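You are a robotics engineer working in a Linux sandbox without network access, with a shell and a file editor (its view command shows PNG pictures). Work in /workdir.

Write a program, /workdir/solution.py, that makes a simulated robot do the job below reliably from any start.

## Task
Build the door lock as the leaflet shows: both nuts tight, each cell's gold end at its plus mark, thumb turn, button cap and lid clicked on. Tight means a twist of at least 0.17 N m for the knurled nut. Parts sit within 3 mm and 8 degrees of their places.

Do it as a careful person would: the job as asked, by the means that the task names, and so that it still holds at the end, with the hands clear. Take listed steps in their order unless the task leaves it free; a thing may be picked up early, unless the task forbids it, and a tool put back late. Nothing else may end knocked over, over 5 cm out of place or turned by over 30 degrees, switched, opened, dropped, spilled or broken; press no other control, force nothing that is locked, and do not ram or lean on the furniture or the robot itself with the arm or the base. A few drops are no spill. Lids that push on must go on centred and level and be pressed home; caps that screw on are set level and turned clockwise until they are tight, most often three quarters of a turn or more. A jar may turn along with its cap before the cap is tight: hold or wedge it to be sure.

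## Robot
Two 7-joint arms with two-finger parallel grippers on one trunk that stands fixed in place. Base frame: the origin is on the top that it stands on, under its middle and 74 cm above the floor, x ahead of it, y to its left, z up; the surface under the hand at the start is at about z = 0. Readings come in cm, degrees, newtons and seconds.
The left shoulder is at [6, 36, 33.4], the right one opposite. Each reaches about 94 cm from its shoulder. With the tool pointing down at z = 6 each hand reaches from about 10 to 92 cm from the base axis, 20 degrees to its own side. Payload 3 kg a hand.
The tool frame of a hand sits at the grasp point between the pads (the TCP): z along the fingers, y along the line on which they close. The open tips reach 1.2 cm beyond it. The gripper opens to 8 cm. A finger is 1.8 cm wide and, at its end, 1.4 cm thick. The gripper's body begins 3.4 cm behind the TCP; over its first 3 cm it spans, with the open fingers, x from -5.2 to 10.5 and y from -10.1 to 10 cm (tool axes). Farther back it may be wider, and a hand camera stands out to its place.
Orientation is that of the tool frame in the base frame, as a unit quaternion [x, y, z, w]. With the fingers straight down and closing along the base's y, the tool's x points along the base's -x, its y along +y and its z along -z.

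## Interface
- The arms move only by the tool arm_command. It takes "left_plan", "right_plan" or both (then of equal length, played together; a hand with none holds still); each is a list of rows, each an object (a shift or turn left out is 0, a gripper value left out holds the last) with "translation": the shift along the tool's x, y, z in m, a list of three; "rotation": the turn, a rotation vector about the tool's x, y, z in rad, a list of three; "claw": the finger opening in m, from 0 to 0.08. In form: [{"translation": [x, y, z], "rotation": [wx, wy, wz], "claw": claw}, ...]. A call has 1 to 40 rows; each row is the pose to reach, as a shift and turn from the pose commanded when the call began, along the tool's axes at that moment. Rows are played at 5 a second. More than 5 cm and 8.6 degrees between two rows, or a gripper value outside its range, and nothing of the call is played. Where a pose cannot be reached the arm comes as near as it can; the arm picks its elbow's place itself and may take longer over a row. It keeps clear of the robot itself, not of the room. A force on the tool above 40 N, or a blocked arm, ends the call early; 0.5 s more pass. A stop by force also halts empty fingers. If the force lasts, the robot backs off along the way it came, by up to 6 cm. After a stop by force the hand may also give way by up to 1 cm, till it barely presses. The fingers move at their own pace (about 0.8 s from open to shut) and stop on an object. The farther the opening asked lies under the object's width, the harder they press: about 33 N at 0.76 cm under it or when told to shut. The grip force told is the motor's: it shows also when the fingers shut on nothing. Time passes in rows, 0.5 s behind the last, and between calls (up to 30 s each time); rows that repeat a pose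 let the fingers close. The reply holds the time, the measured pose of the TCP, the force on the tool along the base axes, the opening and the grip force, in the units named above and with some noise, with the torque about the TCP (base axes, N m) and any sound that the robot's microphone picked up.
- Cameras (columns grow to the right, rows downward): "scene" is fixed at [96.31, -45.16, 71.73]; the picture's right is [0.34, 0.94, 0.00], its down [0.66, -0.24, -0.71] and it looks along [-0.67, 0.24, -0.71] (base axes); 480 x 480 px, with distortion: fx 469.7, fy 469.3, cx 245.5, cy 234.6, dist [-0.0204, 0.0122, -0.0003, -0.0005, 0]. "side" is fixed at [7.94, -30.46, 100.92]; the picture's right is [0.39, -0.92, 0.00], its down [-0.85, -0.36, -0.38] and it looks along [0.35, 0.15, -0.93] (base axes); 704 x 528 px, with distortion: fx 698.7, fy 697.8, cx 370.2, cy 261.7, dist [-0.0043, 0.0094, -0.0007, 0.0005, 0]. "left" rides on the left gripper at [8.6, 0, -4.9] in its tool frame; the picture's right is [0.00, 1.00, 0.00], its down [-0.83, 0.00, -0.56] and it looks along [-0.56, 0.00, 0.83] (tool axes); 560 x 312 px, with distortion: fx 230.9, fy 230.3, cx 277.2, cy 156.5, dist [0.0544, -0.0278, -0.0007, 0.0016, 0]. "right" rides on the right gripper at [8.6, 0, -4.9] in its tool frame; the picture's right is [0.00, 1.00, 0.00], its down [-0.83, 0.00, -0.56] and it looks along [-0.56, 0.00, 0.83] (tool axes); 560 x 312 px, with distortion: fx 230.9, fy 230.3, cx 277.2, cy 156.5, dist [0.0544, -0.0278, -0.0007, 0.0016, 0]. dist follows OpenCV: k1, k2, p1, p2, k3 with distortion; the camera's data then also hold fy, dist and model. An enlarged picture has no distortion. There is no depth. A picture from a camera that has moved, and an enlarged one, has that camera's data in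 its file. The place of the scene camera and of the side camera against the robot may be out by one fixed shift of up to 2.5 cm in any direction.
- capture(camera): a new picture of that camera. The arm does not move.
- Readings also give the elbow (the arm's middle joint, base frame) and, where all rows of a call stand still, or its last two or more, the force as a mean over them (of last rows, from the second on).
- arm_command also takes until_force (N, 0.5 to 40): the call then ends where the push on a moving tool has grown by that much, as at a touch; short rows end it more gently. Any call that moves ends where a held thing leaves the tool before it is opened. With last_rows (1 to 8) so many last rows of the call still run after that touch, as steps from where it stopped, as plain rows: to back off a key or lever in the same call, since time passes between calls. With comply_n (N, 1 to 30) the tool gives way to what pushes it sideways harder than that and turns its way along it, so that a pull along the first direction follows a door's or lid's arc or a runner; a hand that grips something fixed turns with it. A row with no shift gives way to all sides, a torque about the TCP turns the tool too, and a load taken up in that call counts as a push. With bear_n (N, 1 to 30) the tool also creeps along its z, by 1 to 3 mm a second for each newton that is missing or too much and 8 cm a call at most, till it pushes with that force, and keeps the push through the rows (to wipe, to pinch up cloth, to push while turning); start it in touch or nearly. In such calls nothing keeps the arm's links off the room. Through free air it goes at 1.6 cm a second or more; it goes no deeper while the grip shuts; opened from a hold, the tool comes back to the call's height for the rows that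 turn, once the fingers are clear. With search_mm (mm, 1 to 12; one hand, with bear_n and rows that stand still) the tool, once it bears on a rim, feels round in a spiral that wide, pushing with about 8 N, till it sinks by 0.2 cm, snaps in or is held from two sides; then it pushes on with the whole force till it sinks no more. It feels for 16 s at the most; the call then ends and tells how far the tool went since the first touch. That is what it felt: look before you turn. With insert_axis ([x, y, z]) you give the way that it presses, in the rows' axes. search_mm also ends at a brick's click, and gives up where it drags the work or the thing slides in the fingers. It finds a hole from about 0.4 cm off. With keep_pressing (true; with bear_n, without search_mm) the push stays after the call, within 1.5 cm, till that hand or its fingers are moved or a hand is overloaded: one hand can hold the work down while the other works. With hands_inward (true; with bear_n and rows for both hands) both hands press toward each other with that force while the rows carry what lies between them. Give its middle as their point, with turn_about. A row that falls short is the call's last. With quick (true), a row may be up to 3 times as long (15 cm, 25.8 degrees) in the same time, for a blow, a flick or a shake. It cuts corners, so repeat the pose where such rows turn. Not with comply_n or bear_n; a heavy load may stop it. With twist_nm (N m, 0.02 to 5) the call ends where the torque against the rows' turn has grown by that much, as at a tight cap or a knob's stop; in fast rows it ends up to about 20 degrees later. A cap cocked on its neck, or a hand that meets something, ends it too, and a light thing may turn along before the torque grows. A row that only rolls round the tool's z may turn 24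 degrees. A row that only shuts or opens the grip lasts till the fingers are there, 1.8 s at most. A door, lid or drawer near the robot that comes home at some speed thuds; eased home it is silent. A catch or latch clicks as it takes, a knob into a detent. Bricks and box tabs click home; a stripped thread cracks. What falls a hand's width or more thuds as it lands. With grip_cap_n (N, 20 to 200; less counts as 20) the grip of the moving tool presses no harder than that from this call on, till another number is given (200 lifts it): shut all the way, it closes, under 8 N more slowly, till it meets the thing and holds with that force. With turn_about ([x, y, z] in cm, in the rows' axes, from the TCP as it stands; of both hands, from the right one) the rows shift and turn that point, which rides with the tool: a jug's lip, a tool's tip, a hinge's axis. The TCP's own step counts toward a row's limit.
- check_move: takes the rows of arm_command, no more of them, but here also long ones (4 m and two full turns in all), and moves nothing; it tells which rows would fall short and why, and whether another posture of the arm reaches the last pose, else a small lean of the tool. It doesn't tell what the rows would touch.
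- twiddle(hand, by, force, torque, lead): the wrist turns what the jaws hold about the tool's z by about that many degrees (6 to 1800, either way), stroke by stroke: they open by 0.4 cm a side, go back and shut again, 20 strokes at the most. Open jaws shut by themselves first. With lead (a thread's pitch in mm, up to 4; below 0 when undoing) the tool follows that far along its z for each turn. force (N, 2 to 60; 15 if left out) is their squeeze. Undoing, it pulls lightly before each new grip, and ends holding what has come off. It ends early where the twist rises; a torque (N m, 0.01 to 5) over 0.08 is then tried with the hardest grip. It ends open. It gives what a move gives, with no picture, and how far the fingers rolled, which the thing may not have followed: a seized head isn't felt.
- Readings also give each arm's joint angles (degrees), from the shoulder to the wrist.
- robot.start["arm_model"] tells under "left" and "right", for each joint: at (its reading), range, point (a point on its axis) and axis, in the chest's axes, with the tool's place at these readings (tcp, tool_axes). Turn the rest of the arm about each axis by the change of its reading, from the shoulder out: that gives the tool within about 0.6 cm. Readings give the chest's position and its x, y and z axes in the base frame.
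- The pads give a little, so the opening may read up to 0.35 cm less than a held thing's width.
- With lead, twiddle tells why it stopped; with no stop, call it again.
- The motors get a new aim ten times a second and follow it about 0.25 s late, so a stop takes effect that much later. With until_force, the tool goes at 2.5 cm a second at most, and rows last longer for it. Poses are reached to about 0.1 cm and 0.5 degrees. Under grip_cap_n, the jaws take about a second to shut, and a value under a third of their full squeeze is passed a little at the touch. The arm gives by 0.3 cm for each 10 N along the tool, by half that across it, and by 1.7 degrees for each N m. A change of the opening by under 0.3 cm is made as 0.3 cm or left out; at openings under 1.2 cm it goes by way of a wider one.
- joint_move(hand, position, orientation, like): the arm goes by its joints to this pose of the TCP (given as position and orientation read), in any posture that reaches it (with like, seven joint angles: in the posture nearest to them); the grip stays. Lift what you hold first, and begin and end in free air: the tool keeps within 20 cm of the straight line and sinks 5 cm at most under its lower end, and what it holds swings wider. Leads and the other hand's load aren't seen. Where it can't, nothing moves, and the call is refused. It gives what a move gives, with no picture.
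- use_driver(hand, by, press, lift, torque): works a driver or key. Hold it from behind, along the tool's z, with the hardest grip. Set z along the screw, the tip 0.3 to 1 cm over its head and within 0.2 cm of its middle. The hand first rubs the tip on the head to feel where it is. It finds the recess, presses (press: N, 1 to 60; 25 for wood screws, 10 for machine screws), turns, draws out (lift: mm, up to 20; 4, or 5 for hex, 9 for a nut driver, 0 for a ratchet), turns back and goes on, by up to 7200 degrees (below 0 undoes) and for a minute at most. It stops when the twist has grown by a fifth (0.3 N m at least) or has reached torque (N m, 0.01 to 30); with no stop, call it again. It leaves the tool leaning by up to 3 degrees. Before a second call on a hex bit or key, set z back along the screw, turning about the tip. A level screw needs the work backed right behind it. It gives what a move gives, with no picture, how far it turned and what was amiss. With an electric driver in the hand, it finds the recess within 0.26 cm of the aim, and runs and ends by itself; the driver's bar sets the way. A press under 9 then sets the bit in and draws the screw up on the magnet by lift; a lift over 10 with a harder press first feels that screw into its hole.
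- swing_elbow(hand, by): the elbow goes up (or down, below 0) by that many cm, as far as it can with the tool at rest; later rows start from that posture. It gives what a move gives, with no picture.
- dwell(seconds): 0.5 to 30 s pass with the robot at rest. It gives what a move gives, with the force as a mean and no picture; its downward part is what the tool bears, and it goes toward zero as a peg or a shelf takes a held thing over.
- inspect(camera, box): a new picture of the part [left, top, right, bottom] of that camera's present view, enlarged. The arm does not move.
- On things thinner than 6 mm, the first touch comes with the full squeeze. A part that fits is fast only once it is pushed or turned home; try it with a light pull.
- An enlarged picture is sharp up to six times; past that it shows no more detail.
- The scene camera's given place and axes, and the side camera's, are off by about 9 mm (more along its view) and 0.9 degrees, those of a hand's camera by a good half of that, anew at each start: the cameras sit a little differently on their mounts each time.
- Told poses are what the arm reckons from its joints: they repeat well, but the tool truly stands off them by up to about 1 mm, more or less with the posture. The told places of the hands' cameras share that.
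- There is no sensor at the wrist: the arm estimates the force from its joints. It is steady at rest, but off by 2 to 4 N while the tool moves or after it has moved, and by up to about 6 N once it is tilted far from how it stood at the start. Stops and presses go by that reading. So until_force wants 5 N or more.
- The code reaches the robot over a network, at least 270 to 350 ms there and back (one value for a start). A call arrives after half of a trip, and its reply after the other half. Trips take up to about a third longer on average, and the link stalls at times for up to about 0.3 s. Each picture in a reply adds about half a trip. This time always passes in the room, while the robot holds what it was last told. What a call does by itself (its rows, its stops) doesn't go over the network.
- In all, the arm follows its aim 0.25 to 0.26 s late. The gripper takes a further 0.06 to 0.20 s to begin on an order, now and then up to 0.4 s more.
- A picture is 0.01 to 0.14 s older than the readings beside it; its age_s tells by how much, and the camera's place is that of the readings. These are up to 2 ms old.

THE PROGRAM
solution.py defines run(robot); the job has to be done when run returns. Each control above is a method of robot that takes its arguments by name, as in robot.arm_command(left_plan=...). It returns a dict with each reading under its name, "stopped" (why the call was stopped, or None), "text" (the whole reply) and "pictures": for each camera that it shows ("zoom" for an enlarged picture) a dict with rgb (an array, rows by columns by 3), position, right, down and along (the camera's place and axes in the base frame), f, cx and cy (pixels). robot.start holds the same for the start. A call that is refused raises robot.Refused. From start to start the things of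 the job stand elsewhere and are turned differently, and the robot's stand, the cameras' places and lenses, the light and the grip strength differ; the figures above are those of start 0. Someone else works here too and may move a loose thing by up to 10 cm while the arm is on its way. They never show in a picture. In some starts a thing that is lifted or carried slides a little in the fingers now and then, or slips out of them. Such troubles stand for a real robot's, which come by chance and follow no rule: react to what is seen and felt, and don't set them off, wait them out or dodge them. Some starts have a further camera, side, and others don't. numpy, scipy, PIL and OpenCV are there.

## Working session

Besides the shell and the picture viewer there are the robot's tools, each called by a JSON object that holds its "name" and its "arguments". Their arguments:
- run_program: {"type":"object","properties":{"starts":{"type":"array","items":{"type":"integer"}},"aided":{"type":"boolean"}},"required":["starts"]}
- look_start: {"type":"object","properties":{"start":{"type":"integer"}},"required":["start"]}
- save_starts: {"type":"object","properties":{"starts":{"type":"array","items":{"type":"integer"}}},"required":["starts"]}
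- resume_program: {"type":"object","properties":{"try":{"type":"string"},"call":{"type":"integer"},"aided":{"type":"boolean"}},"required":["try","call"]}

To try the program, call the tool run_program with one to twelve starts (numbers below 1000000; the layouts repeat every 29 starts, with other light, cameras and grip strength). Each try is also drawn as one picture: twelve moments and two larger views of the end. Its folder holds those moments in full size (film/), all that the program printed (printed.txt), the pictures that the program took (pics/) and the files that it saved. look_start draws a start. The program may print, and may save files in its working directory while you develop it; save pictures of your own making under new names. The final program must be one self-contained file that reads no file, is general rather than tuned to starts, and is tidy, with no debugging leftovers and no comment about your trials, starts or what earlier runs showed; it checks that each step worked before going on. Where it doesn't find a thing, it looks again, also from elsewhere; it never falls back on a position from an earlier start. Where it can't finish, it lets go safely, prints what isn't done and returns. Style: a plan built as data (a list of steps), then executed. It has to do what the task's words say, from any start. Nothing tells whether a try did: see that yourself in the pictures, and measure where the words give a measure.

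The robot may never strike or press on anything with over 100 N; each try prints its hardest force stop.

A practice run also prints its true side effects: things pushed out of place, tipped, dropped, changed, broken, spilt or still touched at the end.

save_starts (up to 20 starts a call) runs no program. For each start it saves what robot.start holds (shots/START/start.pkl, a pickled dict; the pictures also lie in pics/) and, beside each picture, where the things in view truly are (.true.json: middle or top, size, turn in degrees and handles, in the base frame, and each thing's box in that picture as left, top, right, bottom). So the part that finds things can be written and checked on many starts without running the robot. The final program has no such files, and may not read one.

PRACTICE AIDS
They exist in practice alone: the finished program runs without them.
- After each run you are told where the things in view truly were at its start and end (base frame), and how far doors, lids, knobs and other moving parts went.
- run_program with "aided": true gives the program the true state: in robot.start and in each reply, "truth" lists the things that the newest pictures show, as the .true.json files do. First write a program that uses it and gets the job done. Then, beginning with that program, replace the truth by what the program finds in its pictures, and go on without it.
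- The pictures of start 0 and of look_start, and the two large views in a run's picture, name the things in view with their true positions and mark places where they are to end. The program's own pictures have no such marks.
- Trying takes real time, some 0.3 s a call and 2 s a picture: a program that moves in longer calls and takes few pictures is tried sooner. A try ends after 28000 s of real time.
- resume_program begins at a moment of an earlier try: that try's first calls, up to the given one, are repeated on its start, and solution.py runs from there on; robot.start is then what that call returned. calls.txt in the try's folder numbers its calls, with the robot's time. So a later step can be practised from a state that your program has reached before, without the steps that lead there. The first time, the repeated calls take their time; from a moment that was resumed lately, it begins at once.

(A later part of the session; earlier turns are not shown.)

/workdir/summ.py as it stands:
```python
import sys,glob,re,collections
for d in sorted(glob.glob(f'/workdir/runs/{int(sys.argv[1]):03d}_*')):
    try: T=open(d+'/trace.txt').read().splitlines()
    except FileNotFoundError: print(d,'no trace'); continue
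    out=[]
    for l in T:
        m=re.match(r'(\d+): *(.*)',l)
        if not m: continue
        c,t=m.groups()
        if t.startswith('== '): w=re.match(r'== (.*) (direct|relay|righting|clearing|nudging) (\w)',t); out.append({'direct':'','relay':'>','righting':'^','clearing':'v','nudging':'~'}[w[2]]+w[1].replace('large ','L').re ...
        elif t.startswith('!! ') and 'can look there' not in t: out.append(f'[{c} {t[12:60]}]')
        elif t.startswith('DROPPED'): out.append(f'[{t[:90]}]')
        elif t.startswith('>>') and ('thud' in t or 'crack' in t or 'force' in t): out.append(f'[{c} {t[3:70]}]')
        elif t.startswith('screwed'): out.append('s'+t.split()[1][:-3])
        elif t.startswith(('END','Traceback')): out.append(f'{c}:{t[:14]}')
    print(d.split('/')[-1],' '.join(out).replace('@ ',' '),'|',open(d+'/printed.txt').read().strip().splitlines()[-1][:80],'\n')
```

{"name": "run_program", "arguments": {"starts": [40,41,42,43,44,45,46,47,48,49,50,51], "aided": true}}

```text
start 40: the program ran to its end; ended at 1783 s after 898 calls; force stops 1, the hardest at 40 N; side effects: none; picture: runs/039_start40/film.png
truly, at the start (base frame, cm): dead bolt middle [10.0, -21.0, 0.7], turned -33.0 degrees; round buzzer middle [22.7, 1.7, 0.7], turned 96.0 degrees; worm motor middle [23.9, -3.2, 0.9], turned 13.0 degrees; large gear middle [29.7, 25.7, 0.8], turned -165.0 degrees; small gear middle [27.9, 6.8, 0.8], turned 99.0 degrees; circuit board middle [35.3, 8.2, 0.8], turned 139.0 degrees; lock cover middle [53.2, -51.5, 2.3], turned -122.0 degrees; teal cell middle [47.0, 0.8, 0.7], turned -81.0 degrees; teal cell middle [38.5, -6.3, 1.2], turned -77.0 degrees; teal cell middle [36.1, -13.1, 0.7], turned -152.0 degrees; teal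 cell middle [47.1, -13.7, 0.7], turned -148.0 degrees; knurled nut middle [19.7, -39.0, 0.7], turned -42.0 degrees; knurled nut middle [36.7, -51.3, 0.7], turned -21.0 degrees; thumb turn middle [48.3, -37.8, 1.1], turned -1.0 degrees; red button cap middle [37.7, -30.4, 0.6], turned -90.0 degrees; battery lid middle [41.3, -22.4, 1.6], turned -175.0 degrees
truly, at the end (base frame, cm): dead bolt middle [23.1, -27.5, 2.3], turned -90.0 degrees; round buzzer middle [29.8, -25.7, 2.3], turned 65.0 degrees; worm motor middle [28.7, -20.9, 2.5], turned -90.0 degrees; large gear middle [26.5, -23.1, 3.0], turned -160.0 degrees; small gear middle [27.2, -25.9, 3.0], turned 100.0 degrees; circuit board middle [22.3, -20.1, 3.0], turned -91.0 degrees; lock cover middle [25.5, -23.1, 3.9], turned -90.0 degrees; teal cell middle [25.5, -13.4, 2.3], turned -90.0 degrees; teal cell middle [25.6, -9.8, 2.3], turned -89.0 degrees; teal cell middle [25.6, -11.6, 2.3], turned 90.0 degrees; teal cell middle [25.6, -15.2, 2.3], turned 90.0 degrees; knurled nut middle [26.0, -18.1, 5.7], turned -82.0 degrees; knurled nut middle [29.5, -28.1, 5.7], turned -124.0 degrees; thumb turn middle [26.5, -23.0, 7.3], turned 90.0 degrees; red button cap middle [21.9, -19.6, 5.6], turned 62.0 degrees; battery lid middle [25.5, -12.5, 3.2], turned 90.0 degrees
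The lock is built.

start 41: the program ran to its end; ended at 1968 s after 1024 calls; force stops 0; side effects: none; picture: runs/039_start41/film.png
truly, at the start (base frame, cm): dead bolt middle [38.4, -35.6, 0.7], turned 47.0 degrees; round buzzer middle [47.7, 0.2, 0.7], turned -138.0 degrees; worm motor middle [10.4, -6.7, 0.9], turned -162.0 degrees; large gear middle [16.9, 14.8, 0.8], turned -55.0 degrees; small gear middle [11.0, 12.4, 0.8], turned 123.0 degrees; circuit board middle [31.0, 22.4, 0.8], turned 6.0 degrees; lock cover middle [68.6, -31.9, 2.3], turned 61.0 degrees; teal cell middle [35.5, 10.1, 0.7], turned -89.0 degrees; teal cell middle [23.7, 8.6, 0.7], turned -8.0 degrees; teal cell middle [31.4, -2.2, 0.7], turned 97.0 degrees; teal cell middle [37.0, -2.3, 1.2], turned -45.0 degrees; knurled nut middle [31.9, -35.8, 0.7], turned -82.0 degrees; knurled nut middle [45.9, -35.9, 0.7], turned -67.0 degrees; thumb turn middle [48.3, -25.0, 1.1], turned 113.0 degrees; red button cap middle [46.0, -17.9, 0.6], turned -136.0 degrees; battery lid middle [44.8, -7.8, 1.6], turned -49.0 degrees
truly, at the end (base frame, cm): dead bolt middle [35.7, -24.3, 2.3], turned -45.0 degrees; round buzzer middle [39.2, -18.3, 2.3], turned 87.0 degrees; worm motor middle [35.1, -15.7, 2.5], turned -44.0 degrees; large gear middle [35.0, -18.7, 3.0], turned 7.0 degrees; small gear middle [37.6, -20.3, 3.0], turned 86.0 degrees; circuit board middle [30.0, -19.7, 3.0], turned -45.0 degrees; lock cover middle [34.4, -19.5, 3.9], turned -45.0 degrees; teal cell middle [28.8, -13.9, 2.3], turned 135.0 degrees; teal cell middle [27.5, -12.7, 2.3], turned -45.0 degrees; teal cell middle [26.3, -11.4, 2.3], turned 136.0 degrees; teal cell middle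 [25.0, -10.1, 2.3], turned -44.0 degrees; knurled nut middle [31.2, -15.6, 5.7], turned 158.0 degrees; knurled nut middle [40.7, -20.2, 5.7], turned -163.0 degrees; thumb turn middle [35.0, -18.7, 7.3], turned 134.0 degrees; red button cap middle [29.4, -19.6, 5.6], turned 4.0 degrees; battery lid middle [26.9, -12.0, 3.2], turned -45.0 degrees
The lock is built.

start 42: the program ran to its end; ended at 1699 s after 887 calls; force stops 0; side effects: none; picture: runs/039_start42/film.png
truly, at the start (base frame, cm): dead bolt middle [43.8, -28.0, 0.7], turned -36.0 degrees; round buzzer middle [47.1, -18.4, 0.7], turned -60.0 degrees; worm motor middle [15.5, 4.1, 0.9], turned 95.0 degrees; large gear middle [23.3, 13.1, 0.8], turned -159.0 degrees; small gear middle [19.4, -7.2, 0.8], turned -81.0 degrees; circuit board middle [17.5, -23.6, 0.8], turned 102.0 degrees; lock cover middle [72.0, -22.2, 2.3], turned 119.0 degrees; teal cell middle [24.7, -0.1, 0.7], turned -43.0 degrees; teal cell middle [37.8, 7.6, 0.7], turned -93.0 degrees; teal cell middle [47.3, -0.9, 0.7], turned 81.0 degrees; teal cell middle [37.0, -2.3, 1.2], turned -45.0 degrees; knurled nut middle [47.3, -37.8, 0.7], turned -47.0 degrees; knurled nut middle [56.0, -33.4, 0.7], turned -110.0 degrees; thumb turn middle [54.8, -17.6, 1.1], turned -109.0 degrees; red button cap middle [53.3, -7.4, 0.6], turned -48.0 degrees; battery lid middle [42.7, -8.8, 1.6], turned -42.0 degrees
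truly, at the end (base frame, cm): dead bolt middle [35.7, -24.2, 2.3], turned -45.0 degrees; round buzzer middle [39.2, -18.3, 2.3], turned 0.0 degrees; worm motor middle [35.1, -15.6, 2.5], turned -45.0 degrees; large gear middle [35.0, -18.8, 3.0], turned -97.0 degrees; small gear middle [37.6, -20.3, 3.0], turned 160.0 degrees; circuit board middle [30.0, -19.6, 3.0], turned -45.0 degrees; lock cover middle [34.4, -19.5, 3.9], turned -45.0 degrees; teal cell middle [26.3, -11.4, 2.3], turned 135.0 degrees; teal cell middle [28.8, -13.9, 2.3], turned -45.0 degrees; teal cell middle [27.5, -12.7, 2.3], turned -45.0 degrees; teal cell middle [25.0, -10.1, 2.3], turned -44.0 degrees; knurled nut middle [31.2, -15.6, 5.7], turned 142.0 degrees; knurled nut middle [40.7, -20.2, 5.7], turned 40.0 degrees; thumb turn middle [35.0, -18.7, 7.3], turned -45.0 degrees; red button cap middle [29.4, -19.6, 5.6], turned -136.0 degrees; battery lid middle [26.9, -12.0, 3.2], turned 135.0 degrees
The lock is built.

start 43: the program ran to its end; ended at 2077 s after 1082 calls; force stops 0; side effects: none; picture: runs/039_start43/film.png
truly, at the start (base frame, cm): dead bolt middle [48.4, -23.6, 0.7], turned 45.0 degrees; round buzzer middle [55.6, -27.8, 0.7], turned 11.0 degrees; worm motor middle [25.9, -23.2, 0.9], turned -46.0 degrees; large gear middle [20.7, -2.1, 0.8], turned 133.0 degrees; small gear middle [5.4, -19.4, 0.8], turned -69.0 degrees; circuit board middle [13.0, -1.8, 0.8], turned -129.0 degrees; lock cover middle [67.4, -32.0, 2.3], turned 41.0 degrees; teal cell middle [27.3, 9.4, 0.7], turned -167.0 degrees; teal cell middle [33.0, 2.9, 1.2], turned -52.0 degrees; teal cell middle [39.5, 6.5, 0.7], turned 15.0 degrees; teal cell middle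 [37.8, -3.1, 1.2], turned -52.0 degrees; knurled nut middle [43.8, -37.8, 0.7], turned 28.0 degrees; knurled nut middle [48.5, -32.1, 0.7], turned -82.0 degrees; thumb turn middle [60.8, -13.4, 1.1], turned 122.0 degrees; red button cap middle [50.9, -26.6, 0.6], turned -36.0 degrees; battery lid middle [47.1, -7.2, 1.6], turned 35.0 degrees
truly, at the end (base frame, cm): 
Stopped: no hand can take the nut.
Not done: nut, button cap, thumb turn, lid

start 44: the program ran to its end; ended at 2554 s after 1275 calls; force stops 3, the hardest at 44 N; side effects: none; picture: runs/039_start44/film.png
truly, at the start (base frame, cm): dead bolt middle [23.3, -25.7, 0.7], turned -38.0 degrees; round buzzer middle [57.9, -21.5, 0.7], turned -158.0 degrees; worm motor middle [19.6, 2.7, 0.9], turned -68.0 degrees; large gear middle [5.7, 12.7, 0.8], turned 160.0 degrees; small gear middle [11.5, -24.6, 0.8], turned 108.0 degrees; circuit board middle [15.8, -15.6, 0.8], turned 58.0 degrees; lock cover middle [75.5, -20.4, 2.3], turned 20.0 degrees; teal cell middle [17.3, 11.0, 0.7], turned 14.0 degrees; teal cell middle [26.1, 10.2, 0.7], turned -8.0 degrees; teal cell middle [37.3, 7.7, 0.7], turned 172.0 degrees; teal cell middle [40.6, 4.2, 0.7], turned -36.0 degrees; knurled nut middle [47.6, -38.3, 0.7], turned 65.0 degrees; knurled nut middle [58.5, -46.3, 0.7], turned 125.0 degrees; thumb turn middle [49.7, -17.5, 1.1], turned 98.0 degrees; red button cap middle [57.8, -11.5, 0.6], turned 138.0 degrees; battery lid middle [45.4, -8.0, 1.6], turned -33.0 degrees
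truly, at the end (base frame, cm): dead bolt middle [35.7, -24.2, 2.3], turned -45.0 degrees; round buzzer middle [39.2, -18.3, 2.3], turned 108.0 degrees; worm motor middle [35.1, -15.7, 2.5], turned -45.0 degrees; large gear middle [35.0, -18.8, 3.0], turned -170.0 degrees; circuit board middle [30.0, -19.6, 3.0], turned -45.0 degrees; lock cover middle [34.4, -19.4, 3.9], turned -45.0 degrees; teal cell middle [28.8, -13.9, 2.3], turned 135.0 degrees; teal cell middle [27.5, -12.7, 2.3], turned -45.0 degrees; teal cell middle [26.2, -11.4, 2.3], turned 134.0 degrees; teal cell middle [24.9, -10.2, 2.3], turned -45.0 degrees; knurled nut middle [31.2, -15.6, 5.7], turned 81.0 degrees; knurled nut middle [40.7, -20.2, 5.7], turned 135.0 degrees; thumb turn middle [35.0, -18.7, 7.3], turned -45.0 degrees; red button cap middle [29.3, -19.5, 5.6], turned 54.0 degrees; battery lid middle [26.9, -12.0, 3.2], turned -45.0 degrees
The lock is built.

start 45: the program ran to its end; ended at 1404 s after 662 calls; force stops 0; side effects: none; picture: runs/039_start45/film.png
truly, at the start (base frame, cm): dead bolt middle [22.6, 16.9, 0.7], turned 93.0 degrees; round buzzer middle [44.2, 15.8, 0.7], turned -15.0 degrees; worm motor middle [40.3, 51.1, 0.9], turned -20.0 degrees; large gear middle [65.4, 33.0, 0.8], turned -76.0 degrees; small gear middle [54.9, 35.7, 0.8], turned -67.0 degrees; circuit board middle [67.2, 48.2, 0.8], turned -146.0 degrees; lock cover middle [15.9, -6.6, 2.3], turned 40.0 degrees; teal cell middle [68.4, 24.6, 0.7], turned 173.0 degrees; teal cell middle [61.6, 17.7, 0.7], turned 13.0 degrees; teal cell middle [57.2, 15.7, 0.7], turned 37.0 degrees; teal cell middle [51.7, 20.4, 1.2], turned -126.0 degrees; knurled nut middle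 [23.8, 7.6, 0.7], turned -59.0 degrees; knurled nut middle [32.5, 5.9, 0.7], turned -121.0 degrees; thumb turn middle [40.6, -3.6, 1.1], turned 59.0 degrees; red button cap middle [44.0, 2.5, 0.6], turned 13.0 degrees; battery lid middle [50.8, 9.3, 1.6], turned -42.0 degrees
truly, at the end (base frame, cm): dead bolt middle [22.6, 16.9, 0.7], turned 93.0 degrees; round buzzer middle [44.2, 15.8, 0.7], turned -15.0 degrees; worm motor middle [40.3, 51.1, 0.9], turned -20.0 degrees; large gear middle [65.4, 33.0, 0.8], turned -76.0 degrees; small gear middle [54.9, 35.7, 0.8], turned -67.0 degrees; circuit board middle [67.2, 48.2, 0.8], turned -146.0 degrees; lock cover middle [15.9, -6.6, 2.3], turned 40.0 degrees; teal cell middle [43.0, 28.3, 3.0], turned -135.0 degrees; teal cell middle [45.2, 30.3, 2.3], turned 46.0 degrees; teal cell middle [46.5, 31.6, 2.3], turned -135.0 degrees; teal cell middle [44.0, 29.1, 2.3], turned -135.0 degrees; knurled nut middle [23.8, 7.6, 0.7], turned -59.0 degrees; knurled nut middle [32.5, 5.9, 0.7], turned -121.0 degrees; thumb turn middle [40.6, -3.6, 1.1], turned 59.0 degrees; red button cap middle [44.0, 2.5, 0.6], turned 13.0 degrees; battery lid middle [50.8, 9.3, 1.6], turned -42.0 degrees
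Stopped: the cell could not be fitted.
Not done: cell, buzzer, bolt, board, motor, large gear, small gear, cover, nut, nut, button cap, thumb turn, lid

start 46: the program ran to its end; ended at 1695 s after 841 calls; force stops 1, the hardest at 47 N; side effects: none; picture: runs/039_start46/film.png
truly, at the start (base frame, cm): dead bolt middle [41.2, -40.4, 0.7], turned 159.0 degrees; round buzzer middle [19.2, -26.5, 0.7], turned -151.0 degrees; worm motor middle [15.9, -2.1, 0.9], turned 68.0 degrees; large gear middle [26.6, -26.2, 0.8], turned 112.0 degrees; small gear middle [20.0, -22.1, 0.8], turned -66.0 degrees; circuit board middle [10.1, -12.1, 0.8], turned -106.0 degrees; lock cover middle [64.6, -30.8, 2.3], turned 41.0 degrees; teal cell middle [23.9, -2.4, 0.7], turned 156.0 degrees; teal cell middle [27.3, 12.8, 0.7], turned 14.0 degrees; teal cell middle [34.1, -5.2, 0.7], turned -132.0 degrees; teal cell middle [39.4, 4.4, 0.7], turned -160.0 degrees; knurled nut middle [49.2, -44.4, 0.7], turned 59.0 degrees; knurled nut middle [50.9, -39.1, 0.7], turned 162.0 degrees; thumb turn middle [54.2, -17.1, 1.1], turned -23.0 degrees; red button cap middle [43.7, -16.7, 0.6], turned 37.0 degrees; battery lid middle [46.0, -6.6, 1.6], turned -47.0 degrees
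truly, at the end (base frame, cm): dead bolt middle [35.7, -24.3, 2.3], turned -45.0 degrees; round buzzer middle [39.2, -18.3, 2.3], turned -117.0 degrees; worm motor middle [35.1, -15.7, 2.5], turned -45.0 degrees; large gear middle [35.0, -18.8, 3.0], turned 148.0 degrees; small gear middle [37.6, -20.3, 3.0], turned 69.0 degrees; circuit board middle [29.9, -19.7, 3.0], turned -45.0 degrees; lock cover middle [34.4, -19.5, 3.9], turned -45.0 degrees; teal cell middle [27.5, -12.7, 2.3], turned -44.0 degrees; teal cell middle [28.8, -13.9, 2.3], turned 135.0 degrees; teal cell middle [25.0, -10.2, 2.3], turned -45.0 degrees; teal cell middle [26.2, -11.4, 2.3], turned 135.0 degrees; knurled nut middle [31.2, -15.6, 5.7], turned 174.0 degrees; knurled nut middle [40.7, -20.2, 5.7], turned -72.0 degrees; thumb turn middle [35.0, -18.7, 7.3], turned 135.0 degrees; red button cap middle [29.4, -19.6, 5.6], turned 1.0 degrees; battery lid middle [26.9, -12.0, 3.2], turned 135.0 degrees
The lock is built.

start 47: the program ran to its end; ended at 2124 s after 1065 calls; force stops 0; side effects: none; picture: runs/039_start47/film.png
truly, at the start (base frame, cm): dead bolt middle [29.7, 38.1, 0.7], turned 179.0 degrees; round buzzer middle [33.0, 11.9, 0.7], turned -72.0 degrees; worm motor middle [81.1, 37.3, 0.9], turned -48.0 degrees; large gear middle [46.4, 44.9, 0.8], turned -80.0 degrees; small gear middle [46.6, 19.5, 0.8], turned 14.0 degrees; circuit board middle [69.8, 39.0, 0.8], turned -56.0 degrees; lock cover middle [25.5, -3.1, 2.3], turned 113.0 degrees; teal cell middle [70.1, 26.6, 0.7], turned 25.0 degrees; teal cell middle [57.9, 34.3, 0.7], turned -166.0 degrees; teal cell middle [56.9, 22.3, 1.2], turned -135.0 degrees; teal cell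 middle [54.3, 19.6, 1.2], turned -135.0 degrees; knurled nut middle [20.1, 10.5, 0.7], turned 176.0 degrees; knurled nut middle [28.4, 14.6, 0.7], turned 153.0 degrees; thumb turn middle [34.7, 7.2, 1.1], turned -47.0 degrees; red button cap middle [40.2, 7.9, 0.6], turned -109.0 degrees; battery lid middle [49.5, 11.8, 1.6], turned -121.0 degrees
truly, at the end (base frame, cm): dead bolt middle [32.3, 20.8, 2.3], turned -136.0 degrees; round buzzer middle [38.3, 17.4, 2.3], turned -116.0 degrees; worm motor middle [40.8, 21.5, 2.5], turned -134.0 degrees; small gear middle [36.3, 19.0, 3.0], turned -10.0 degrees; circuit board middle [36.9, 26.6, 3.0], turned -135.0 degrees; lock cover middle [37.0, 22.2, 3.9], turned -135.0 degrees; teal cell middle [42.7, 27.8, 2.3], turned 45.0 degrees; teal cell middle [46.5, 31.6, 2.3], turned -135.0 degrees; teal cell middle [43.9, 29.1, 2.3], turned -135.0 degrees; teal cell middle [45.2, 30.3, 2.3], turned 45.0 degrees; knurled nut middle [36.3, 15.8, 5.7], turned 4.0 degrees; knurled nut middle [40.9, 25.4, 5.7], turned -167.0 degrees; thumb turn middle [37.8, 21.6, 7.3], turned 45.0 degrees; red button cap middle [36.9, 27.2, 5.6], turned 41.0 degrees; battery lid middle [44.5, 29.7, 3.2], turned 45.0 degrees
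The lock is built.

start 48: the program ran to its end; ended at 2012 s after 974 calls; force stops 0; side effects: none; picture: runs/039_start48/film.png
truly, at the start (base frame, cm): dead bolt middle [60.4, -17.7, 0.7], turned -33.0 degrees; round buzzer middle [56.1, -10.6, 0.7], turned 27.0 degrees; worm motor middle [10.5, 3.6, 0.9], turned 26.0 degrees; large gear middle [20.4, -20.1, 0.8], turned -82.0 degrees; small gear middle [33.0, 8.4, 0.8], turned 113.0 degrees; circuit board middle [13.9, 12.7, 0.8], turned 104.0 degrees; lock cover middle [70.6, -32.3, 2.3], turned -91.0 degrees; teal cell middle [30.8, 14.6, 0.7], turned -114.0 degrees; teal cell middle [18.2, 6.5, 0.7], turned 131.0 degrees; teal cell middle [29.7, 0.6, 1.2], turned -50.0 degrees; teal cell middle [32.1, -2.3, 1.2], turned -50.0 degrees; knurled nut middle [50.8, -35.5, 0.7], turned 23.0 degrees; knurled nut middle [47.7, -40.4, 0.7], turned 167.0 degrees; thumb turn middle [47.7, -21.8, 1.1], turned -148.0 degrees; red button cap middle [44.4, -26.6, 0.6], turned 51.0 degrees; battery lid middle [46.2, -6.2, 1.6], turned 16.0 degrees
truly, at the end (base frame, cm): dead bolt middle [35.7, -24.3, 2.3], turned -45.0 degrees; round buzzer middle [39.1, -18.3, 2.3], turned -109.0 degrees; worm motor middle [35.1, -15.7, 2.5], turned -45.0 degrees; large gear middle [35.0, -18.8, 3.0], turned -87.0 degrees; small gear middle [37.6, -20.3, 3.0], turned 102.0 degrees; circuit board middle [30.0, -19.6, 3.0], turned -45.0 degrees; lock cover middle [34.4, -19.5, 3.9], turned -45.0 degrees; teal cell middle [28.8, -13.9, 2.3], turned 136.0 degrees; teal cell middle [27.5, -12.7, 2.3], turned -44.0 degrees; teal cell middle [26.3, -11.4, 2.3], turned 135.0 degrees; teal cell middle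 [24.9, -10.1, 2.3], turned -44.0 degrees; knurled nut middle [40.7, -20.2, 5.7], turned -38.0 degrees; knurled nut middle [31.2, -15.6, 5.7], turned 67.0 degrees; thumb turn middle [35.0, -18.7, 7.3], turned 135.0 degrees; red button cap middle [29.3, -19.5, 5.6], turned -133.0 degrees; battery lid middle [26.9, -12.0, 3.2], turned -45.0 degrees
The lock is built.

start 49: the program ran to its end; ended at 1681 s after 869 calls; force stops 0; side effects: none; picture: runs/039_start49/film.png
truly, at the start (base frame, cm): dead bolt middle [23.2, -23.8, 0.7], turned 21.0 degrees; round buzzer middle [51.7, -21.9, 0.7], turned 42.0 degrees; worm motor middle [13.2, 21.5, 0.9], turned 119.0 degrees; large gear middle [48.4, -18.0, 0.8], turned 163.0 degrees; small gear middle [34.9, -8.0, 0.8], turned -180.0 degrees; circuit board middle [11.9, -1.1, 0.8], turned 72.0 degrees; lock cover middle [67.2, -25.1, 2.3], turned -86.0 degrees; teal cell middle [20.5, 5.9, 0.7], turned 176.0 degrees; teal cell middle [25.7, 11.2, 0.7], turned 123.0 degrees; teal cell middle [30.8, -2.3, 0.7], turned -174.0 degrees; teal cell middle [42.5, 0.8, 0.7], turned -54.0 degrees; knurled nut middle [51.3, -26.8, 0.7], turned -114.0 degrees; knurled nut middle [42.3, -49.8, 0.7], turned -122.0 degrees; thumb turn middle [53.6, -14.4, 1.1], turned -156.0 degrees; red button cap middle [42.7, -32.0, 0.6], turned -153.0 degrees; battery lid middle [45.5, -6.4, 1.6], turned -48.0 degrees
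truly, at the end (base frame, cm): dead bolt middle [35.7, -24.2, 2.3], turned -45.0 degrees; round buzzer middle [39.2, -18.3, 2.3], turned -166.0 degrees; worm motor middle [35.2, -15.7, 2.5], turned -44.0 degrees; large gear middle [35.1, -18.7, 3.0], turned -153.0 degrees; small gear middle [37.6, -20.3, 3.0], turned -25.0 degrees; circuit board middle [30.0, -19.7, 3.0], turned -45.0 degrees; lock cover middle [34.4, -19.4, 3.9], turned -45.0 degrees; teal cell middle [27.5, -12.7, 2.3], turned -44.0 degrees; teal cell middle [28.8, -13.9, 2.3], turned 135.0 degrees; teal cell middle [26.2, -11.4, 2.3], turned 135.0 degrees; teal cell middle [25.0, -10.2, 2.3], turned -45.0 degrees; knurled nut middle [31.2, -15.6, 5.7], turned -116.0 degrees; knurled nut middle [40.7, -20.2, 5.7], turned -82.0 degrees; thumb turn middle [35.0, -18.7, 7.3], turned 135.0 degrees; red button cap middle [29.4, -19.5, 5.6], turned 43.0 degrees; battery lid middle [26.9, -12.0, 3.2], turned -45.0 degrees
The lock is built.

start 50: the program ran to its end; ended at 1825 s after 931 calls; force stops 0; side effects: none; picture: runs/039_start50/film.png
truly, at the start (base frame, cm): dead bolt middle [40.7, -46.2, 0.7], turned 145.0 degrees; round buzzer middle [44.8, -15.3, 0.7], turned 19.0 degrees; worm motor middle [9.5, -13.0, 0.9], turned 154.0 degrees; large gear middle [18.6, -7.0, 0.8], turned 86.0 degrees; small gear middle [17.8, 17.8, 0.8], turned -172.0 degrees; circuit board middle [24.2, 12.5, 0.8], turned 30.0 degrees; lock cover middle [77.4, -20.3, 2.3], turned -147.0 degrees; teal cell middle [18.1, 4.7, 0.7], turned 13.0 degrees; teal cell middle [24.1, 0.6, 0.7], turned -136.0 degrees; teal cell middle [42.3, -1.4, 0.7], turned -41.0 degrees; teal cell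 middle [34.9, -7.1, 0.7], turned -134.0 degrees; knurled nut middle [38.4, -36.9, 0.7], turned -157.0 degrees; knurled nut middle [44.2, -34.5, 0.7], turned -25.0 degrees; thumb turn middle [53.4, -22.3, 1.1], turned 63.0 degrees; red button cap middle [42.9, -29.2, 0.6], turned -138.0 degrees; battery lid middle [48.7, -6.0, 1.6], turned 126.0 degrees
truly, at the end (base frame, cm): dead bolt middle [35.7, -24.2, 2.3], turned -45.0 degrees; round buzzer middle [39.2, -18.3, 2.3], turned 95.0 degrees; worm motor middle [35.1, -15.7, 2.5], turned -46.0 degrees; large gear middle [35.1, -18.7, 3.0], turned 170.0 degrees; small gear middle [37.6, -20.3, 3.0], turned -50.0 degrees; circuit board middle [30.0, -19.7, 3.0], turned -45.0 degrees; lock cover middle [34.3, -19.5, 3.9], turned -45.0 degrees; teal cell middle [28.8, -13.9, 2.3], turned 135.0 degrees; teal cell middle [27.5, -12.7, 2.3], turned -44.0 degrees; teal cell middle [26.3, -11.4, 2.3], turned 135.0 degrees; teal cell middle [24.9, -10.2, 2.3], turned -44.0 degrees; knurled nut middle [40.7, -20.2, 5.7], turned -7.0 degrees; knurled nut middle [31.2, -15.6, 5.7], turned -157.0 degrees; thumb turn middle [35.0, -18.7, 7.3], turned 135.0 degrees; red button cap middle [29.3, -19.6, 5.6], turned 58.0 degrees; battery lid middle [26.9, -12.0, 3.2], turned 135.0 degrees
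The lock is built.

start 51: the program ran to its end; ended at 1662 s after 878 calls; force stops 0; side effects: none; picture: runs/039_start51/film.png
truly, at the start (base frame, cm): dead bolt middle [4.7, -24.1, 0.7], turned -167.0 degrees; round buzzer middle [44.3, -38.3, 0.7], turned 130.0 degrees; worm motor middle [33.2, 17.1, 0.9], turned -162.0 degrees; large gear middle [16.3, -25.2, 0.8], turned 17.0 degrees; small gear middle [41.5, 16.1, 0.8], turned 8.0 degrees; circuit board middle [28.6, 3.5, 0.8], turned -10.0 degrees; lock cover middle [35.1, -55.0, 2.3], turned -94.0 degrees; teal cell middle [39.8, -2.0, 1.2], turned -93.0 degrees; teal cell middle [46.5, -5.6, 0.7], turned 11.0 degrees; teal cell middle [39.4, -9.6, 1.2], turned -93.0 degrees; teal cell middle [46.3, -12.7, 0.7], turned 9.0 degrees; knurled nut middle [36.4, -36.1, 0.7], turned -73.0 degrees; knurled nut middle [13.0, -57.7, 0.7], turned -46.0 degrees; thumb turn middle [42.4, -44.0, 1.1], turned 168.0 degrees; red button cap middle [39.6, -30.5, 0.6], turned 0.0 degrees; battery lid middle [43.5, -22.9, 1.6], turned -108.0 degrees
truly, at the end (base frame, cm): dead bolt middle [23.1, -27.5, 2.3], turned -90.0 degrees; round buzzer middle [29.8, -25.6, 2.3], turned -37.0 degrees; worm motor middle [28.7, -20.9, 2.5], turned -90.0 degrees; large gear middle [26.5, -23.0, 3.0], turned 23.0 degrees; small gear middle [27.2, -25.9, 3.0], turned 10.0 degrees; circuit board middle [22.3, -20.1, 3.0], turned -90.0 degrees; lock cover middle [25.5, -23.1, 3.9], turned -90.0 degrees; teal cell middle [25.6, -11.6, 2.3], turned 91.0 degrees; teal cell middle [25.5, -13.4, 2.3], turned -89.0 degrees; teal cell middle [25.5, -9.8, 2.3], turned -89.0 degrees; teal cell middle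 [25.6, -15.2, 2.3], turned 90.0 degrees; knurled nut middle [26.0, -18.1, 5.7], turned 104.0 degrees; knurled nut middle [29.5, -28.1, 5.7], turned -34.0 degrees; thumb turn middle [26.5, -23.0, 7.3], turned 90.0 degrees; red button cap middle [21.9, -19.6, 5.6], turned -100.0 degrees; battery lid middle [25.5, -12.5, 3.2], turned -90.0 degrees
The lock is built.
```

```bash
cd /workdir; python summ.py 39; ls -la runs/039_*/log.pkl | awk '{print $5,$9}'
```

```text
039_start40 [4 the base is not in view] [9 the base is not in view] >nut cell [116 arm_command None stopped in row 16 (left hand): the force on the to] cell >cell cell >cell cell buzzer >bolt bolt board >motor [330 it is not under the hand] motor >Lgear Lgear Sgear >cover cover nut s2223 >nut nut s2187 cap [812 arm_command snap stopped in row 21 (left hand): the force on the to] >turn turn [868 arm_command snap stopped in row 23 (left hand): the force on the to] lid [893 arm_command snap stopped in row 21 (left hand): the force on the to] 898:END cpu 67.71 | The lock is built. 

039_start41 cell >cell cell >cell cell >cell cell buzzer bolt >board board >motor motor Lgear Sgear cover nut s2264 nut [719 it does not go into its seat] ^nut@739 [744 it does not lie as it did] nut s2325 cap [878 the hand met something stopped in row 6 (left ha] cap [894 the hand met something stopped in row 6 (left ha] >cap [914 the hand met something stopped in row 6 (right h] >cap cap [964 arm_command snap stopped in row 20 (left hand): the force on the to] turn [992 arm_command snap stopped in row 26 (left hand): the force on the to] lid [1019 arm_command snap stopped in row 21 (left hand): the force on the to] 1024:END cpu 75.28 | The lock is built. 

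039_start42 [71 joint_move was refused: it found no way there; n] [71 joint_move was refused: it found no way there; n] cell cell >cell cell >cell [216 it is not under the hand] cell buzzer bolt >board board [323 it does not lie as it did] board >motor motor Lgear Sgear cover >nut nut s2198 nut s2392 cap [829 arm_command snap stopped in row 20 (left hand): the force on the to] turn [853 arm_command snap stopped in row 23 (left hand): the force on the to] lid [880 arm_command snap stopped in row 20 (left hand): the force on the to] 885:END cpu 59.14 | The lock is built. 

039_start43 cell cell cell [154 it is not under the hand] cell >cell cell [236 arm_command thud stopped in row 9 (left hand): the held thing left ] [236 the left hand was stopped] [DROPPED cell [52.54 -16.39 12.79] [([54.4, -14.5, 0.0], 109), ([26.2, -11.4, 1.6], 11), ([] cell buzzer bolt >board board >motor motor [390 the left hand was stopped] [DROPPED motor [52.56 -16.47 13.06] [([45.1, -16.2, 0.1], 90)]] >motor ^motor@456 [460 it does not lie as it did] ^motor@470 [479 it does not lie as it did] ^motor@493 >motor motor Lgear Sgear [587 arm_command thud stopped in row 8 (left hand): the held thing left ] [587 the left hand was stopped] [DROPPED small gear [5.38 -19.29 12.71] [([8.7, -20.1, 0.0], 0)]] Sgear cover [653 joint_move thud stopped (right hand): the held thing left the tool;] [653 the right arm was stopped on its way] [DROPPED cover [64.57 -29.90 16.86] [([62.2, -27.0, 0.0], 0)]] cover >nut nut [733 the left hand was stopped] [DROPPED nut [52.56 -16.39 12.59] [([56.4, -13.5, 0.0], 180), ([48.5, -32.1, 0.0], 0)]] nut [751 it does not lie as it did] >nut nut s2152 ^nut@988 ^nut@1012 [1027 joint_move thud stopped (right hand): the held thing left the tool;] [1027 the right arm was stopped on its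 way] [DROPPED nut [56.06 -35.49 13.23] []] 1082:END cpu 237.84 | Not done: nut, button cap, thumb turn, lid 

039_start44 [56 no free way for the left arm] [116 no free way for the left arm] [122 no free way for the left arm] >Sgear >cell cell >cell cell >cell cell >cell cell [325 there is no room for the fingers] >cell cell buzzer bolt board motor Lgear Sgear cover >nut nut s2149 nut [760 arm_command None stopped in row 3 (right hand): the force on the to] [760 the right hand was stopped] [762 arm_command None stopped in row 4 (right hand): the force on the to] [762 the right hand was stopped] [764 the right hand was stopped] [DROPPED nut [40.55 -20.16 10.15] [([31.2, -15.6, 5.0], 0), ([40.7, -20.2, 5.6], 0)]] vnut [790 the left hand was stopped] [DROPPED nut [40.81 -20.03 10.49] [([31.2, -15.6, 5.0], 0), ([40.7, -20.2, 5.6], 0)]] vnut [812 the left hand was stopped] [DROPPED nut [40.90 -20.17 10.71] [([31.2, -15.6, 5.0], 0), ([40.7, -20.2, 5.6], 0)]] vnut [834 the left hand was stopped] [DROPPED nut [40.84 -20.15 10.40] [([31.2, -15.6, 5.0], 0), ([40.7, -20.2, 5.6], 0)]] vnut [856 the left hand was stopped] [DROPPED nut [40.79 -20.17 10.68] [([31.2, -15.6, 5.0], 0), ([40.7, -20.2, 5.6], 0)]] vnut [879 the left hand was stopped] [DROPPED nut [40.84 -20.20 11.02] [([31.2, -15.6, 5.0], 0), ([40.7, -20.2, 5.6], 0)]] vnut [901 the left hand was stopped] [DROPPED nut [40.86 -20.22 10.82] [([31.2, -15.6, 5.0], 0), ([40.7, -20.2, 5.6], 0)]] vnut [927 the right hand was stopped] [DROPPED nut [40.80 -20.36 10.38] [([31.2, -15.6, 5.0], 0), ([40.7, -20.2, 5.6], 0)]] vnut [954 the left hand was stopped] [DROPPED nut [40.66 -20.11 10.78] [([31.2, -15.6, 5.0], 0), ([40.7, -20.2, 5.6], 0)]] vnut [976 the left hand was stopped] [DROPPED nut [40.76 -20.29 11.09] [([31.2, -15.6, 5.0], 0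), ([40.7, -20.2, 5.6], 0)]] vnut nut s2177 cap [1148 arm_command snap stopped in row 21 (left hand): the force on the to] >turn turn [1190 arm_command snap stopped in row 22 (left hand): the force on the to] lid [1207 arm_command None stopped in row 4 (left hand): the force on the too] [1207 the left hand was stopped] lid [1270 arm_command snap stopped in row 22 (left hand): the force on the to] 1275:END cpu 212.63 | The lock is built. 

039_start45 >cell cell >cell cell >cell cell >cell [219 arm_command thud stopped in row 4 (left hand): the held thing left ] cell [261 it is not fast] [282 it is not fast] [303 it is not fast] [324 it is not fast] [345 it is not fast] [366 it is not fast] [387 it is not fast] [408 it is not fast] [429 it is not fast] [450 it is not fast] [471 it is not fast] [492 it is not fast] [513 it is not fast] [534 it is not fast] [555 it is not fast] [576 it is not fast] [597 it is not fast] [618 it is not fast] [639 it is not fast] [660 it is not fast] 662:END cpu 44.09 | Not done: cell, buzzer, bolt, board, motor, large gear, small gear, cover, nut,  

039_start46 cell cell >cell cell >cell cell >buzzer buzzer >bolt bolt board >motor motor Lgear Sgear cover >nut nut s2198 nut s2222 >cap cap [751 arm_command snap stopped in row 21 (left hand): the force on the to] turn [777 arm_command snap stopped in row 23 (left hand): the force on the to] lid [794 arm_command None stopped in row 4 (left hand): the force on the too] [794 the left hand was stopped] lid [836 arm_command snap stopped in row 21 (left hand): the force on the to] 841:END cpu 68.56 | The lock is built. 

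039_start47 [6 the base is not in view] [86 no free way for the right arm] cell cell cell >cell cell >buzzer buzzer bolt >board [382 it does not lie as it did] >board [401 arm_command thud stopped in row 9 (left hand): the held thing left ] [401 the left hand was stopped] [DROPPED board [69.59 38.98 13.04] [([69.3, 39.7, 0.0], 0)]] >board board motor [480 joint_move thud stopped (left hand): the held thing left the tool; ] [480 the left arm was stopped on its way] [DROPPED motor [78.87 36.24 13.31] [([70.9, 38.5, 0.1], 0)]] motor Lgear Sgear cover nut s2181 nut s2213 cap [863 arm_command snap stopped in row 22 (right hand): the force on the t] turn [889 arm_command snap stopped in row 26 (right hand): the force on the t] lid [938 the right hand did not get where it was sent  {'] [940 the right hand did not get where it was sent  {'] lid [1003 it lies askew in the fingers] lid [1059 arm_command snap stopped in row 21 (left hand): the force on the to] 1065:END cpu 124.94 | The lock is built. 

039_start48 [118 joint_move was refused: it found no way there; n] [118 joint_move was refused: it found no way there; n] >motor >cell cell >cell cell >cell cell >cell cell buzzer bolt >board board motor Lgear Sgear cover >nut nut s2145 nut [724 the hand met something stopped in row 3 (right h] nut s2267 cap [866 arm_command snap stopped in row 22 (left hand): the force on the to] >turn turn [917 arm_command snap stopped in row 24 (left hand): the force on the to] lid [967 arm_command snap stopped in row 21 (left hand): the force on the to] 972:END cpu 90.83 | The lock is built. 

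039_start49 >cell cell >cell [123 the hand met something stopped in row 6 (left ha] >cell [137 the hand met something stopped in row 5 (left ha] >cell cell >cell cell >cell [256 joint_move thud stopped (right hand): the held thing left the tool;] [256 the right arm was stopped on its way] [DROPPED cell [23.16 1.07 12.86] [([27.5, -12.7, 1.6], 11), ([23.1, 1.2, 0.0], 1), ([26.2, ] cell buzzer bolt >board board motor Lgear Sgear cover nut s2181 nut [667 the hand met something stopped in row 3 (right h] nut s2188 cap [815 arm_command snap stopped in row 21 (left hand): the force on the to] turn [839 arm_command snap stopped in row 22 (left hand): the force on the to] lid [864 arm_command snap stopped in row 20 (left hand): the force on the to] 869:END cpu 67.11 | The lock is built. 

039_start50 cell cell >cell vcell vlid cell >cell cell buzzer >bolt bolt >board board motor Lgear Sgear [455 joint_move thud stopped (right hand): the held thing left the tool;] [455 the right arm was stopped on its way] [DROPPED small gear [34.49 15.21 14.45] [([36.7, 13.4, 0.0], 0)]] >Sgear Sgear cover >nut nut s2160 >nut [734 arm_command thud stopped in row 9 (left hand): the held thing left ] [734 the left hand was stopped] [DROPPED nut [37.01 -34.17 13.08] [([37.0, -34.2, 0.0], 0), ([31.2, -15.6, 5.0], 0)]] nut s2225 cap [869 arm_command snap stopped in row 19 (left hand): the force on the to] turn [895 arm_command snap stopped in row 23 (left hand): the force on the to] lid [926 arm_command snap stopped in row 21 (left hand): the force on the to] 931:END cpu 106.67 | The lock is built. 

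039_start51 [4 the base is not in view] [32 the base is not in view] >bolt >Lgear >nut cell cell cell cell >buzzer buzzer bolt board [331 it does not lie as it did] board >motor motor Lgear Sgear >cover cover nut s2165 nut s2198 cap [789 arm_command snap stopped in row 21 (left hand): the force on the to] >turn turn [847 arm_command snap stopped in row 22 (left hand): the force on the to] lid [873 arm_command snap stopped in row 21 (left hand): the force on the to] 878:END cpu 67.23 | The lock is built. 

52550751 runs/039_start40/log.pkl
55587759 runs/039_start41/log.pkl
50266732 runs/039_start42/log.pkl
73191128 runs/039_start43/log.pkl
72862576 runs/039_start44/log.pkl
45675271 runs/039_start45/log.pkl
45096742 runs/039_start46/log.pkl
60292876 runs/039_start47/log.pkl
45294519 runs/039_start48/log.pkl
46451731 runs/039_start49/log.pkl
56977373 runs/039_start50/log.pkl
41632780 runs/039_start51/log.pkl
```

```bash
cd /workdir; tr() { awk -F: -v a=$2 -v b=$3 '$1>=a && $1<=b' runs/039_start$1/trace.txt | cut -c1-${4:-220}; }; echo 45; tr 45 205 283; echo 44; tr 44 735 792; echo 40; tr 40 105 122
```

```text
45
205: seated [0.05 0.04 -0.05 -0.35 0.02 0.79] 0.87 1.00 0.53 TRUE [0.08 0.10 0.00] -0 tilt 11
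205: == cell relay left 13.68 5.00 15.00 368.30 daring 0.00 
209: examine cell [68.29 24.25 0.00] 172.10 0 ['0:0.94/1.12', '0:0.81/0.57'] TRUE [0.07 0.00 0.00] -0 tilt 0
211: near [-0.03 0.04 -0.01 0.00 -0.00 -0.45] 0.99 TRUE [0.09 -0.04 -0.01] -0 tilt 0
213: grip [0.01 -0.04 0.00 0.08 0.09 -0.16] 4.90 5.00 [42.60]
218: in hand [-0.07 0.01 0.02 0.01 -0.00 0.17] 1.00 [0.00 0.01 0.01 0.51 -3.48 0.78] 1.00 4.90
219:    >> arm_command thud stopped in row 4 (left hand): the held thing left the tool; the commanded pose is now the measured one
219: set down [-1.88 -1.89 10.02] [-1.30 -0.80 2.10]
223:   hit cell 0.00 1.08
224: examine cell [29.48 -6.61 0.00] -134.86 0 ['0:0.88/1.05', '0:0.77/0.54', '90:0.48/0.45', '90:0.42/0.37', '90:0.41/0.34', '90:0.45/0.33', '90:0.42/0.32', '90:0.39/0.28', '90:0.47/0.36', '90:0.47/0.35', '90:0.37/0.26'
224: == cell direct right 14.50 5.00 0.00 400.80 daring 0.00 
233: examine cell [29.48 -6.64 0.00] -135.60 0 ['0:0.98/1.16', '0:0.86/0.60'] TRUE [0.05 0.09 0.00] -0 tilt 3
235: examine cell [29.55 -6.51 0.00] -135.49 0 ['0:0.99/0.82', '0:0.86/0.50'] TRUE [0.07 0.13 0.00] -0 tilt 3
236: near [0.00 0.00 -0.04 0.00 -0.00 0.02] 0.99 TRUE [0.07 0.12 -0.04] -0 tilt 3
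238: grip [0.01 0.01 -0.05 -0.10 -0.04 0.12] 4.90 5.00 [42.70]
243: in hand [0.01 -0.02 0.02 0.01 0.00 -0.02] 0.99 [0.03 -0.00 0.05 0.60 -6.20 0.46] 0.99 4.90
244: host [0.08 -0.03 -0.05 0.00 0.01 0.04] 0.81
245: over seat [-0.02 0.01 -0.05 -0.03 0.11 -0.03] [2.00 -1.40 -0.50]
246: down False [0.05 0.08 0.24] [0.40 -1.20 4.60] TRUE [-0.17 -0.21 -0.20] 0 tilt 3
252: pressed [0.01 0.01 0.61] [1.10 -2.30 0.20] 0 TRUE [-0.17 -0.21 -0.65] 0 tilt 3
254: pressed [-0.05 -0.05 0.58] [2.80 -2.50 2.30] 0 TRUE [-0.17 -0.21 -0.55] 0 tilt 7
256: pressed [0.44 0.36 0.72] [-0.30 -1.90 0.60] 0 TRUE [-0.27 -0.31 -0.65] 0 tilt 11
258: pressed [0.25 0.30 0.79] [2.50 -1.90 4.10] 0 TRUE [-0.37 -0.41 -0.75] 0 tilt 24
261: seated [-0.23 0.04 -0.01 -0.33 -0.26 -0.77] 0.78 0.84 0.42 TRUE [-0.29 -0.37 -0.70] -0 tilt 24
261:    !! trouble: it is not fast
265: seated [-0.01 0.02 -0.05 0.41 0.10 -0.20] 0.97 1.00 0.51 TRUE [0.03 0.04 0.00] -0 tilt 33
266: seated [-0.02 -0.05 -0.21 1.13 0.06 0.05] 0.79 0.99 0.51 TRUE [0.05 0.07 0.00] -1 tilt 9
267: seated [-0.05 0.04 -0.17 -0.52 -0.24 0.33] 0.95 0.89 0.56 TRUE [0.08 0.10 0.00] -0 tilt 11
268: seated [0.12 0.01 0.25 -0.43 0.10 0.11] 0.69 1.00 0.49 TRUE [-0.29 -0.37 -0.70] -0 tilt 24
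268: audit 4 1 []
273: pressed [0.04 0.06 0.73] [0.40 1.90 0.80] 0 TRUE [-0.29 -0.37 -0.70] -0 tilt 31
275: pressed [-0.01 -0.01 0.76] [1.70 0.50 2.30] 0 TRUE [-0.29 -0.37 -0.70] -0 tilt 32
277: pressed [0.23 0.30 0.75] [2.60 -0.50 3.80] 0 TRUE [-0.29 -0.47 -0.70] -0 tilt 55
279: pressed [0.18 0.27 0.73] [0.80 -0.10 1.70] 0 TRUE [-0.29 -0.47 -0.70] -0 tilt 75
282: seated [-0.04 0.11 -0.26 2.02 0.01 -0.21] 0.79 0.88 0.42 TRUE [-0.29 -0.47 -0.70] -0 tilt 75
282:    !! trouble: it is not fast
44
735: near [-0.12 -0.01 -0.01 -0.00 0.00 -1.51] 0.99 TRUE [-0.14 0.01 -0.01] -6 tilt 0
737: grip [-0.01 0.00 0.03 0.00 0.11 -0.21] 2.05 2.40 [34.60]
742: in hand [0.02 -0.01 -0.03 -0.00 0.01 -0.05] 0.81 [0.01 -0.01 -0.02 0.08 -2.31 0.36] 0.70 2.05
743: host [-0.04 0.03 -0.18 -0.00 0.01 -0.24] 0.64
744: over seat [0.01 0.03 0.01 0.10 -0.12 -0.21] [0.20 -0.80 -1.90]
745: down True [0.02 -0.03 0.45] [0.70 -0.50 -1.60] TRUE [0.19 0.04 -0.48] -4 tilt 0
746: slid False [0.06 -0.02 0.45] [-1.40 -0.10 5.30]
747: down True [0.07 -0.02 0.44] [-2.90 -0.50 7.60] TRUE [0.09 0.04 -0.48] -4 tilt 0
748: slid False [0.07 0.00 0.19] [-1.80 6.40 -2.50]
749: down True [0.07 0.00 0.19] [-1.80 1.90 0.80] TRUE [-0.01 0.04 -0.18] 6 tilt 0
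750: slid False [0.08 0.00 0.18] [-8.40 4.50 8.60]
751: down False [0.08 0.00 0.18] [-6.70 2.10 11.00] TRUE [-0.01 0.04 -0.18] 7 tilt 0
752: slid False [0.08 0.00 0.18] [-6.70 6.90 7.60]
753: down False [0.08 0.00 0.18] [-5.00 4.70 10.10] TRUE [-0.01 0.04 -0.18] 7 tilt 0
754: slid False [0.08 0.00 0.17] [5.20 2.40 4.00]
755: down True [0.08 0.00 0.17] [0.90 -0.10 0.10] TRUE [-0.01 0.04 -0.18] 7 tilt 0
756: slid True [0.08 0.00 0.17] [0.50 -0.10 0.00]
757: down True [0.08 0.00 0.17] [1.00 -0.30 0.00] TRUE [-0.01 0.04 -0.18] 7 tilt 0
758: slid True [0.08 0.00 0.17] [0.90 -1.00 -0.20]
759: down True [0.08 0.00 0.17] [1.00 -0.80 -0.20] TRUE [-0.01 0.04 -0.18] 7 tilt 0
760:    >> arm_command None stopped in row 3 (right hand): the force on the tool passed its limit at 44 N (the readings are from after the stop); the commanded pose is now the measured one
760:    !! trouble: the right hand was stopped
762:    >> arm_command None stopped in row 4 (right hand): the force on the tool passed its limit at 44 N (the readings are from after the stop); the commanded pose is now the measured one
762:    !! trouble: the right hand was stopped
764:    >> arm_command None stopped in row 5 (right hand): the held thing left the tool; the commanded pose is now the measured one
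764:    !! trouble: the right hand was stopped
765: DROPPED nut [40.55 -20.16 10.15] [([31.2, -15.6, 5.0], 0), ([40.7, -20.2, 5.6], 0)]
778: study nut [40.55 -20.16 2.50] 3 1.47 7.50 (0, [40.8, -20.2, 6.2], 3) ['0.94/1.00', '0.94/1.00', '0.93/1.00'] [([31.2, -15.6, 5.7], 0), ([40.7, -20.2, 6.3], 0)]
778: == nut clearing left 7.96 2.43 0.00 1536.60 daring 0.00 
787: near [0.09 0.17 -0.04 0.00 -0.00 -0.21] 0.87 TRUE [0.15 0.13 -0.08] 6 tilt 0
789: grip [0.01 -0.02 -0.02 0.00 -0.00 0.15] 1.95 2.43 [34.70]
790:    >> arm_command None stopped in row 5 (left hand): the held thing left the tool; the commanded pose is now the measured one
790:    !! trouble: the left hand was stopped
791: DROPPED nut [40.81 -20.03 10.49] [([31.2, -15.6, 5.0], 0), ([40.7, -20.2, 5.6], 0)]
40
105: down True [0.03 -0.05 0.27] [1.00 1.60 0.90] TRUE [-0.08 0.22 -0.27] -0 tilt 7
111: pressed [0.02 -0.02 0.57] [1.90 1.30 4.20] 0 TRUE [0.02 0.22 -0.52] 1 tilt 10
113: pressed [0.02 0.20 0.17] [-0.30 1.40 4.40] 0 TRUE [-0.08 0.02 -0.22] -0 tilt 13
116:    >> arm_command None stopped in row 16 (left hand): the force on the tool passed its limit at 40 N (the readings are from after the stop); the commanded pose is now the measured one
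116: pressed [-0.09 0.05 0.10] [2.10 2.70 3.30] 0 TRUE [-0.08 0.02 -0.02] -1 tilt 12
119: seated [0.03 0.08 -0.04 -0.23 -0.25 1.03] 0.80 0.97 0.53 TRUE [-0.07 0.03 0.00] -1 tilt 12
119: == cell direct left 16.29 5.00 0.00 206.30 daring 0.00 
```

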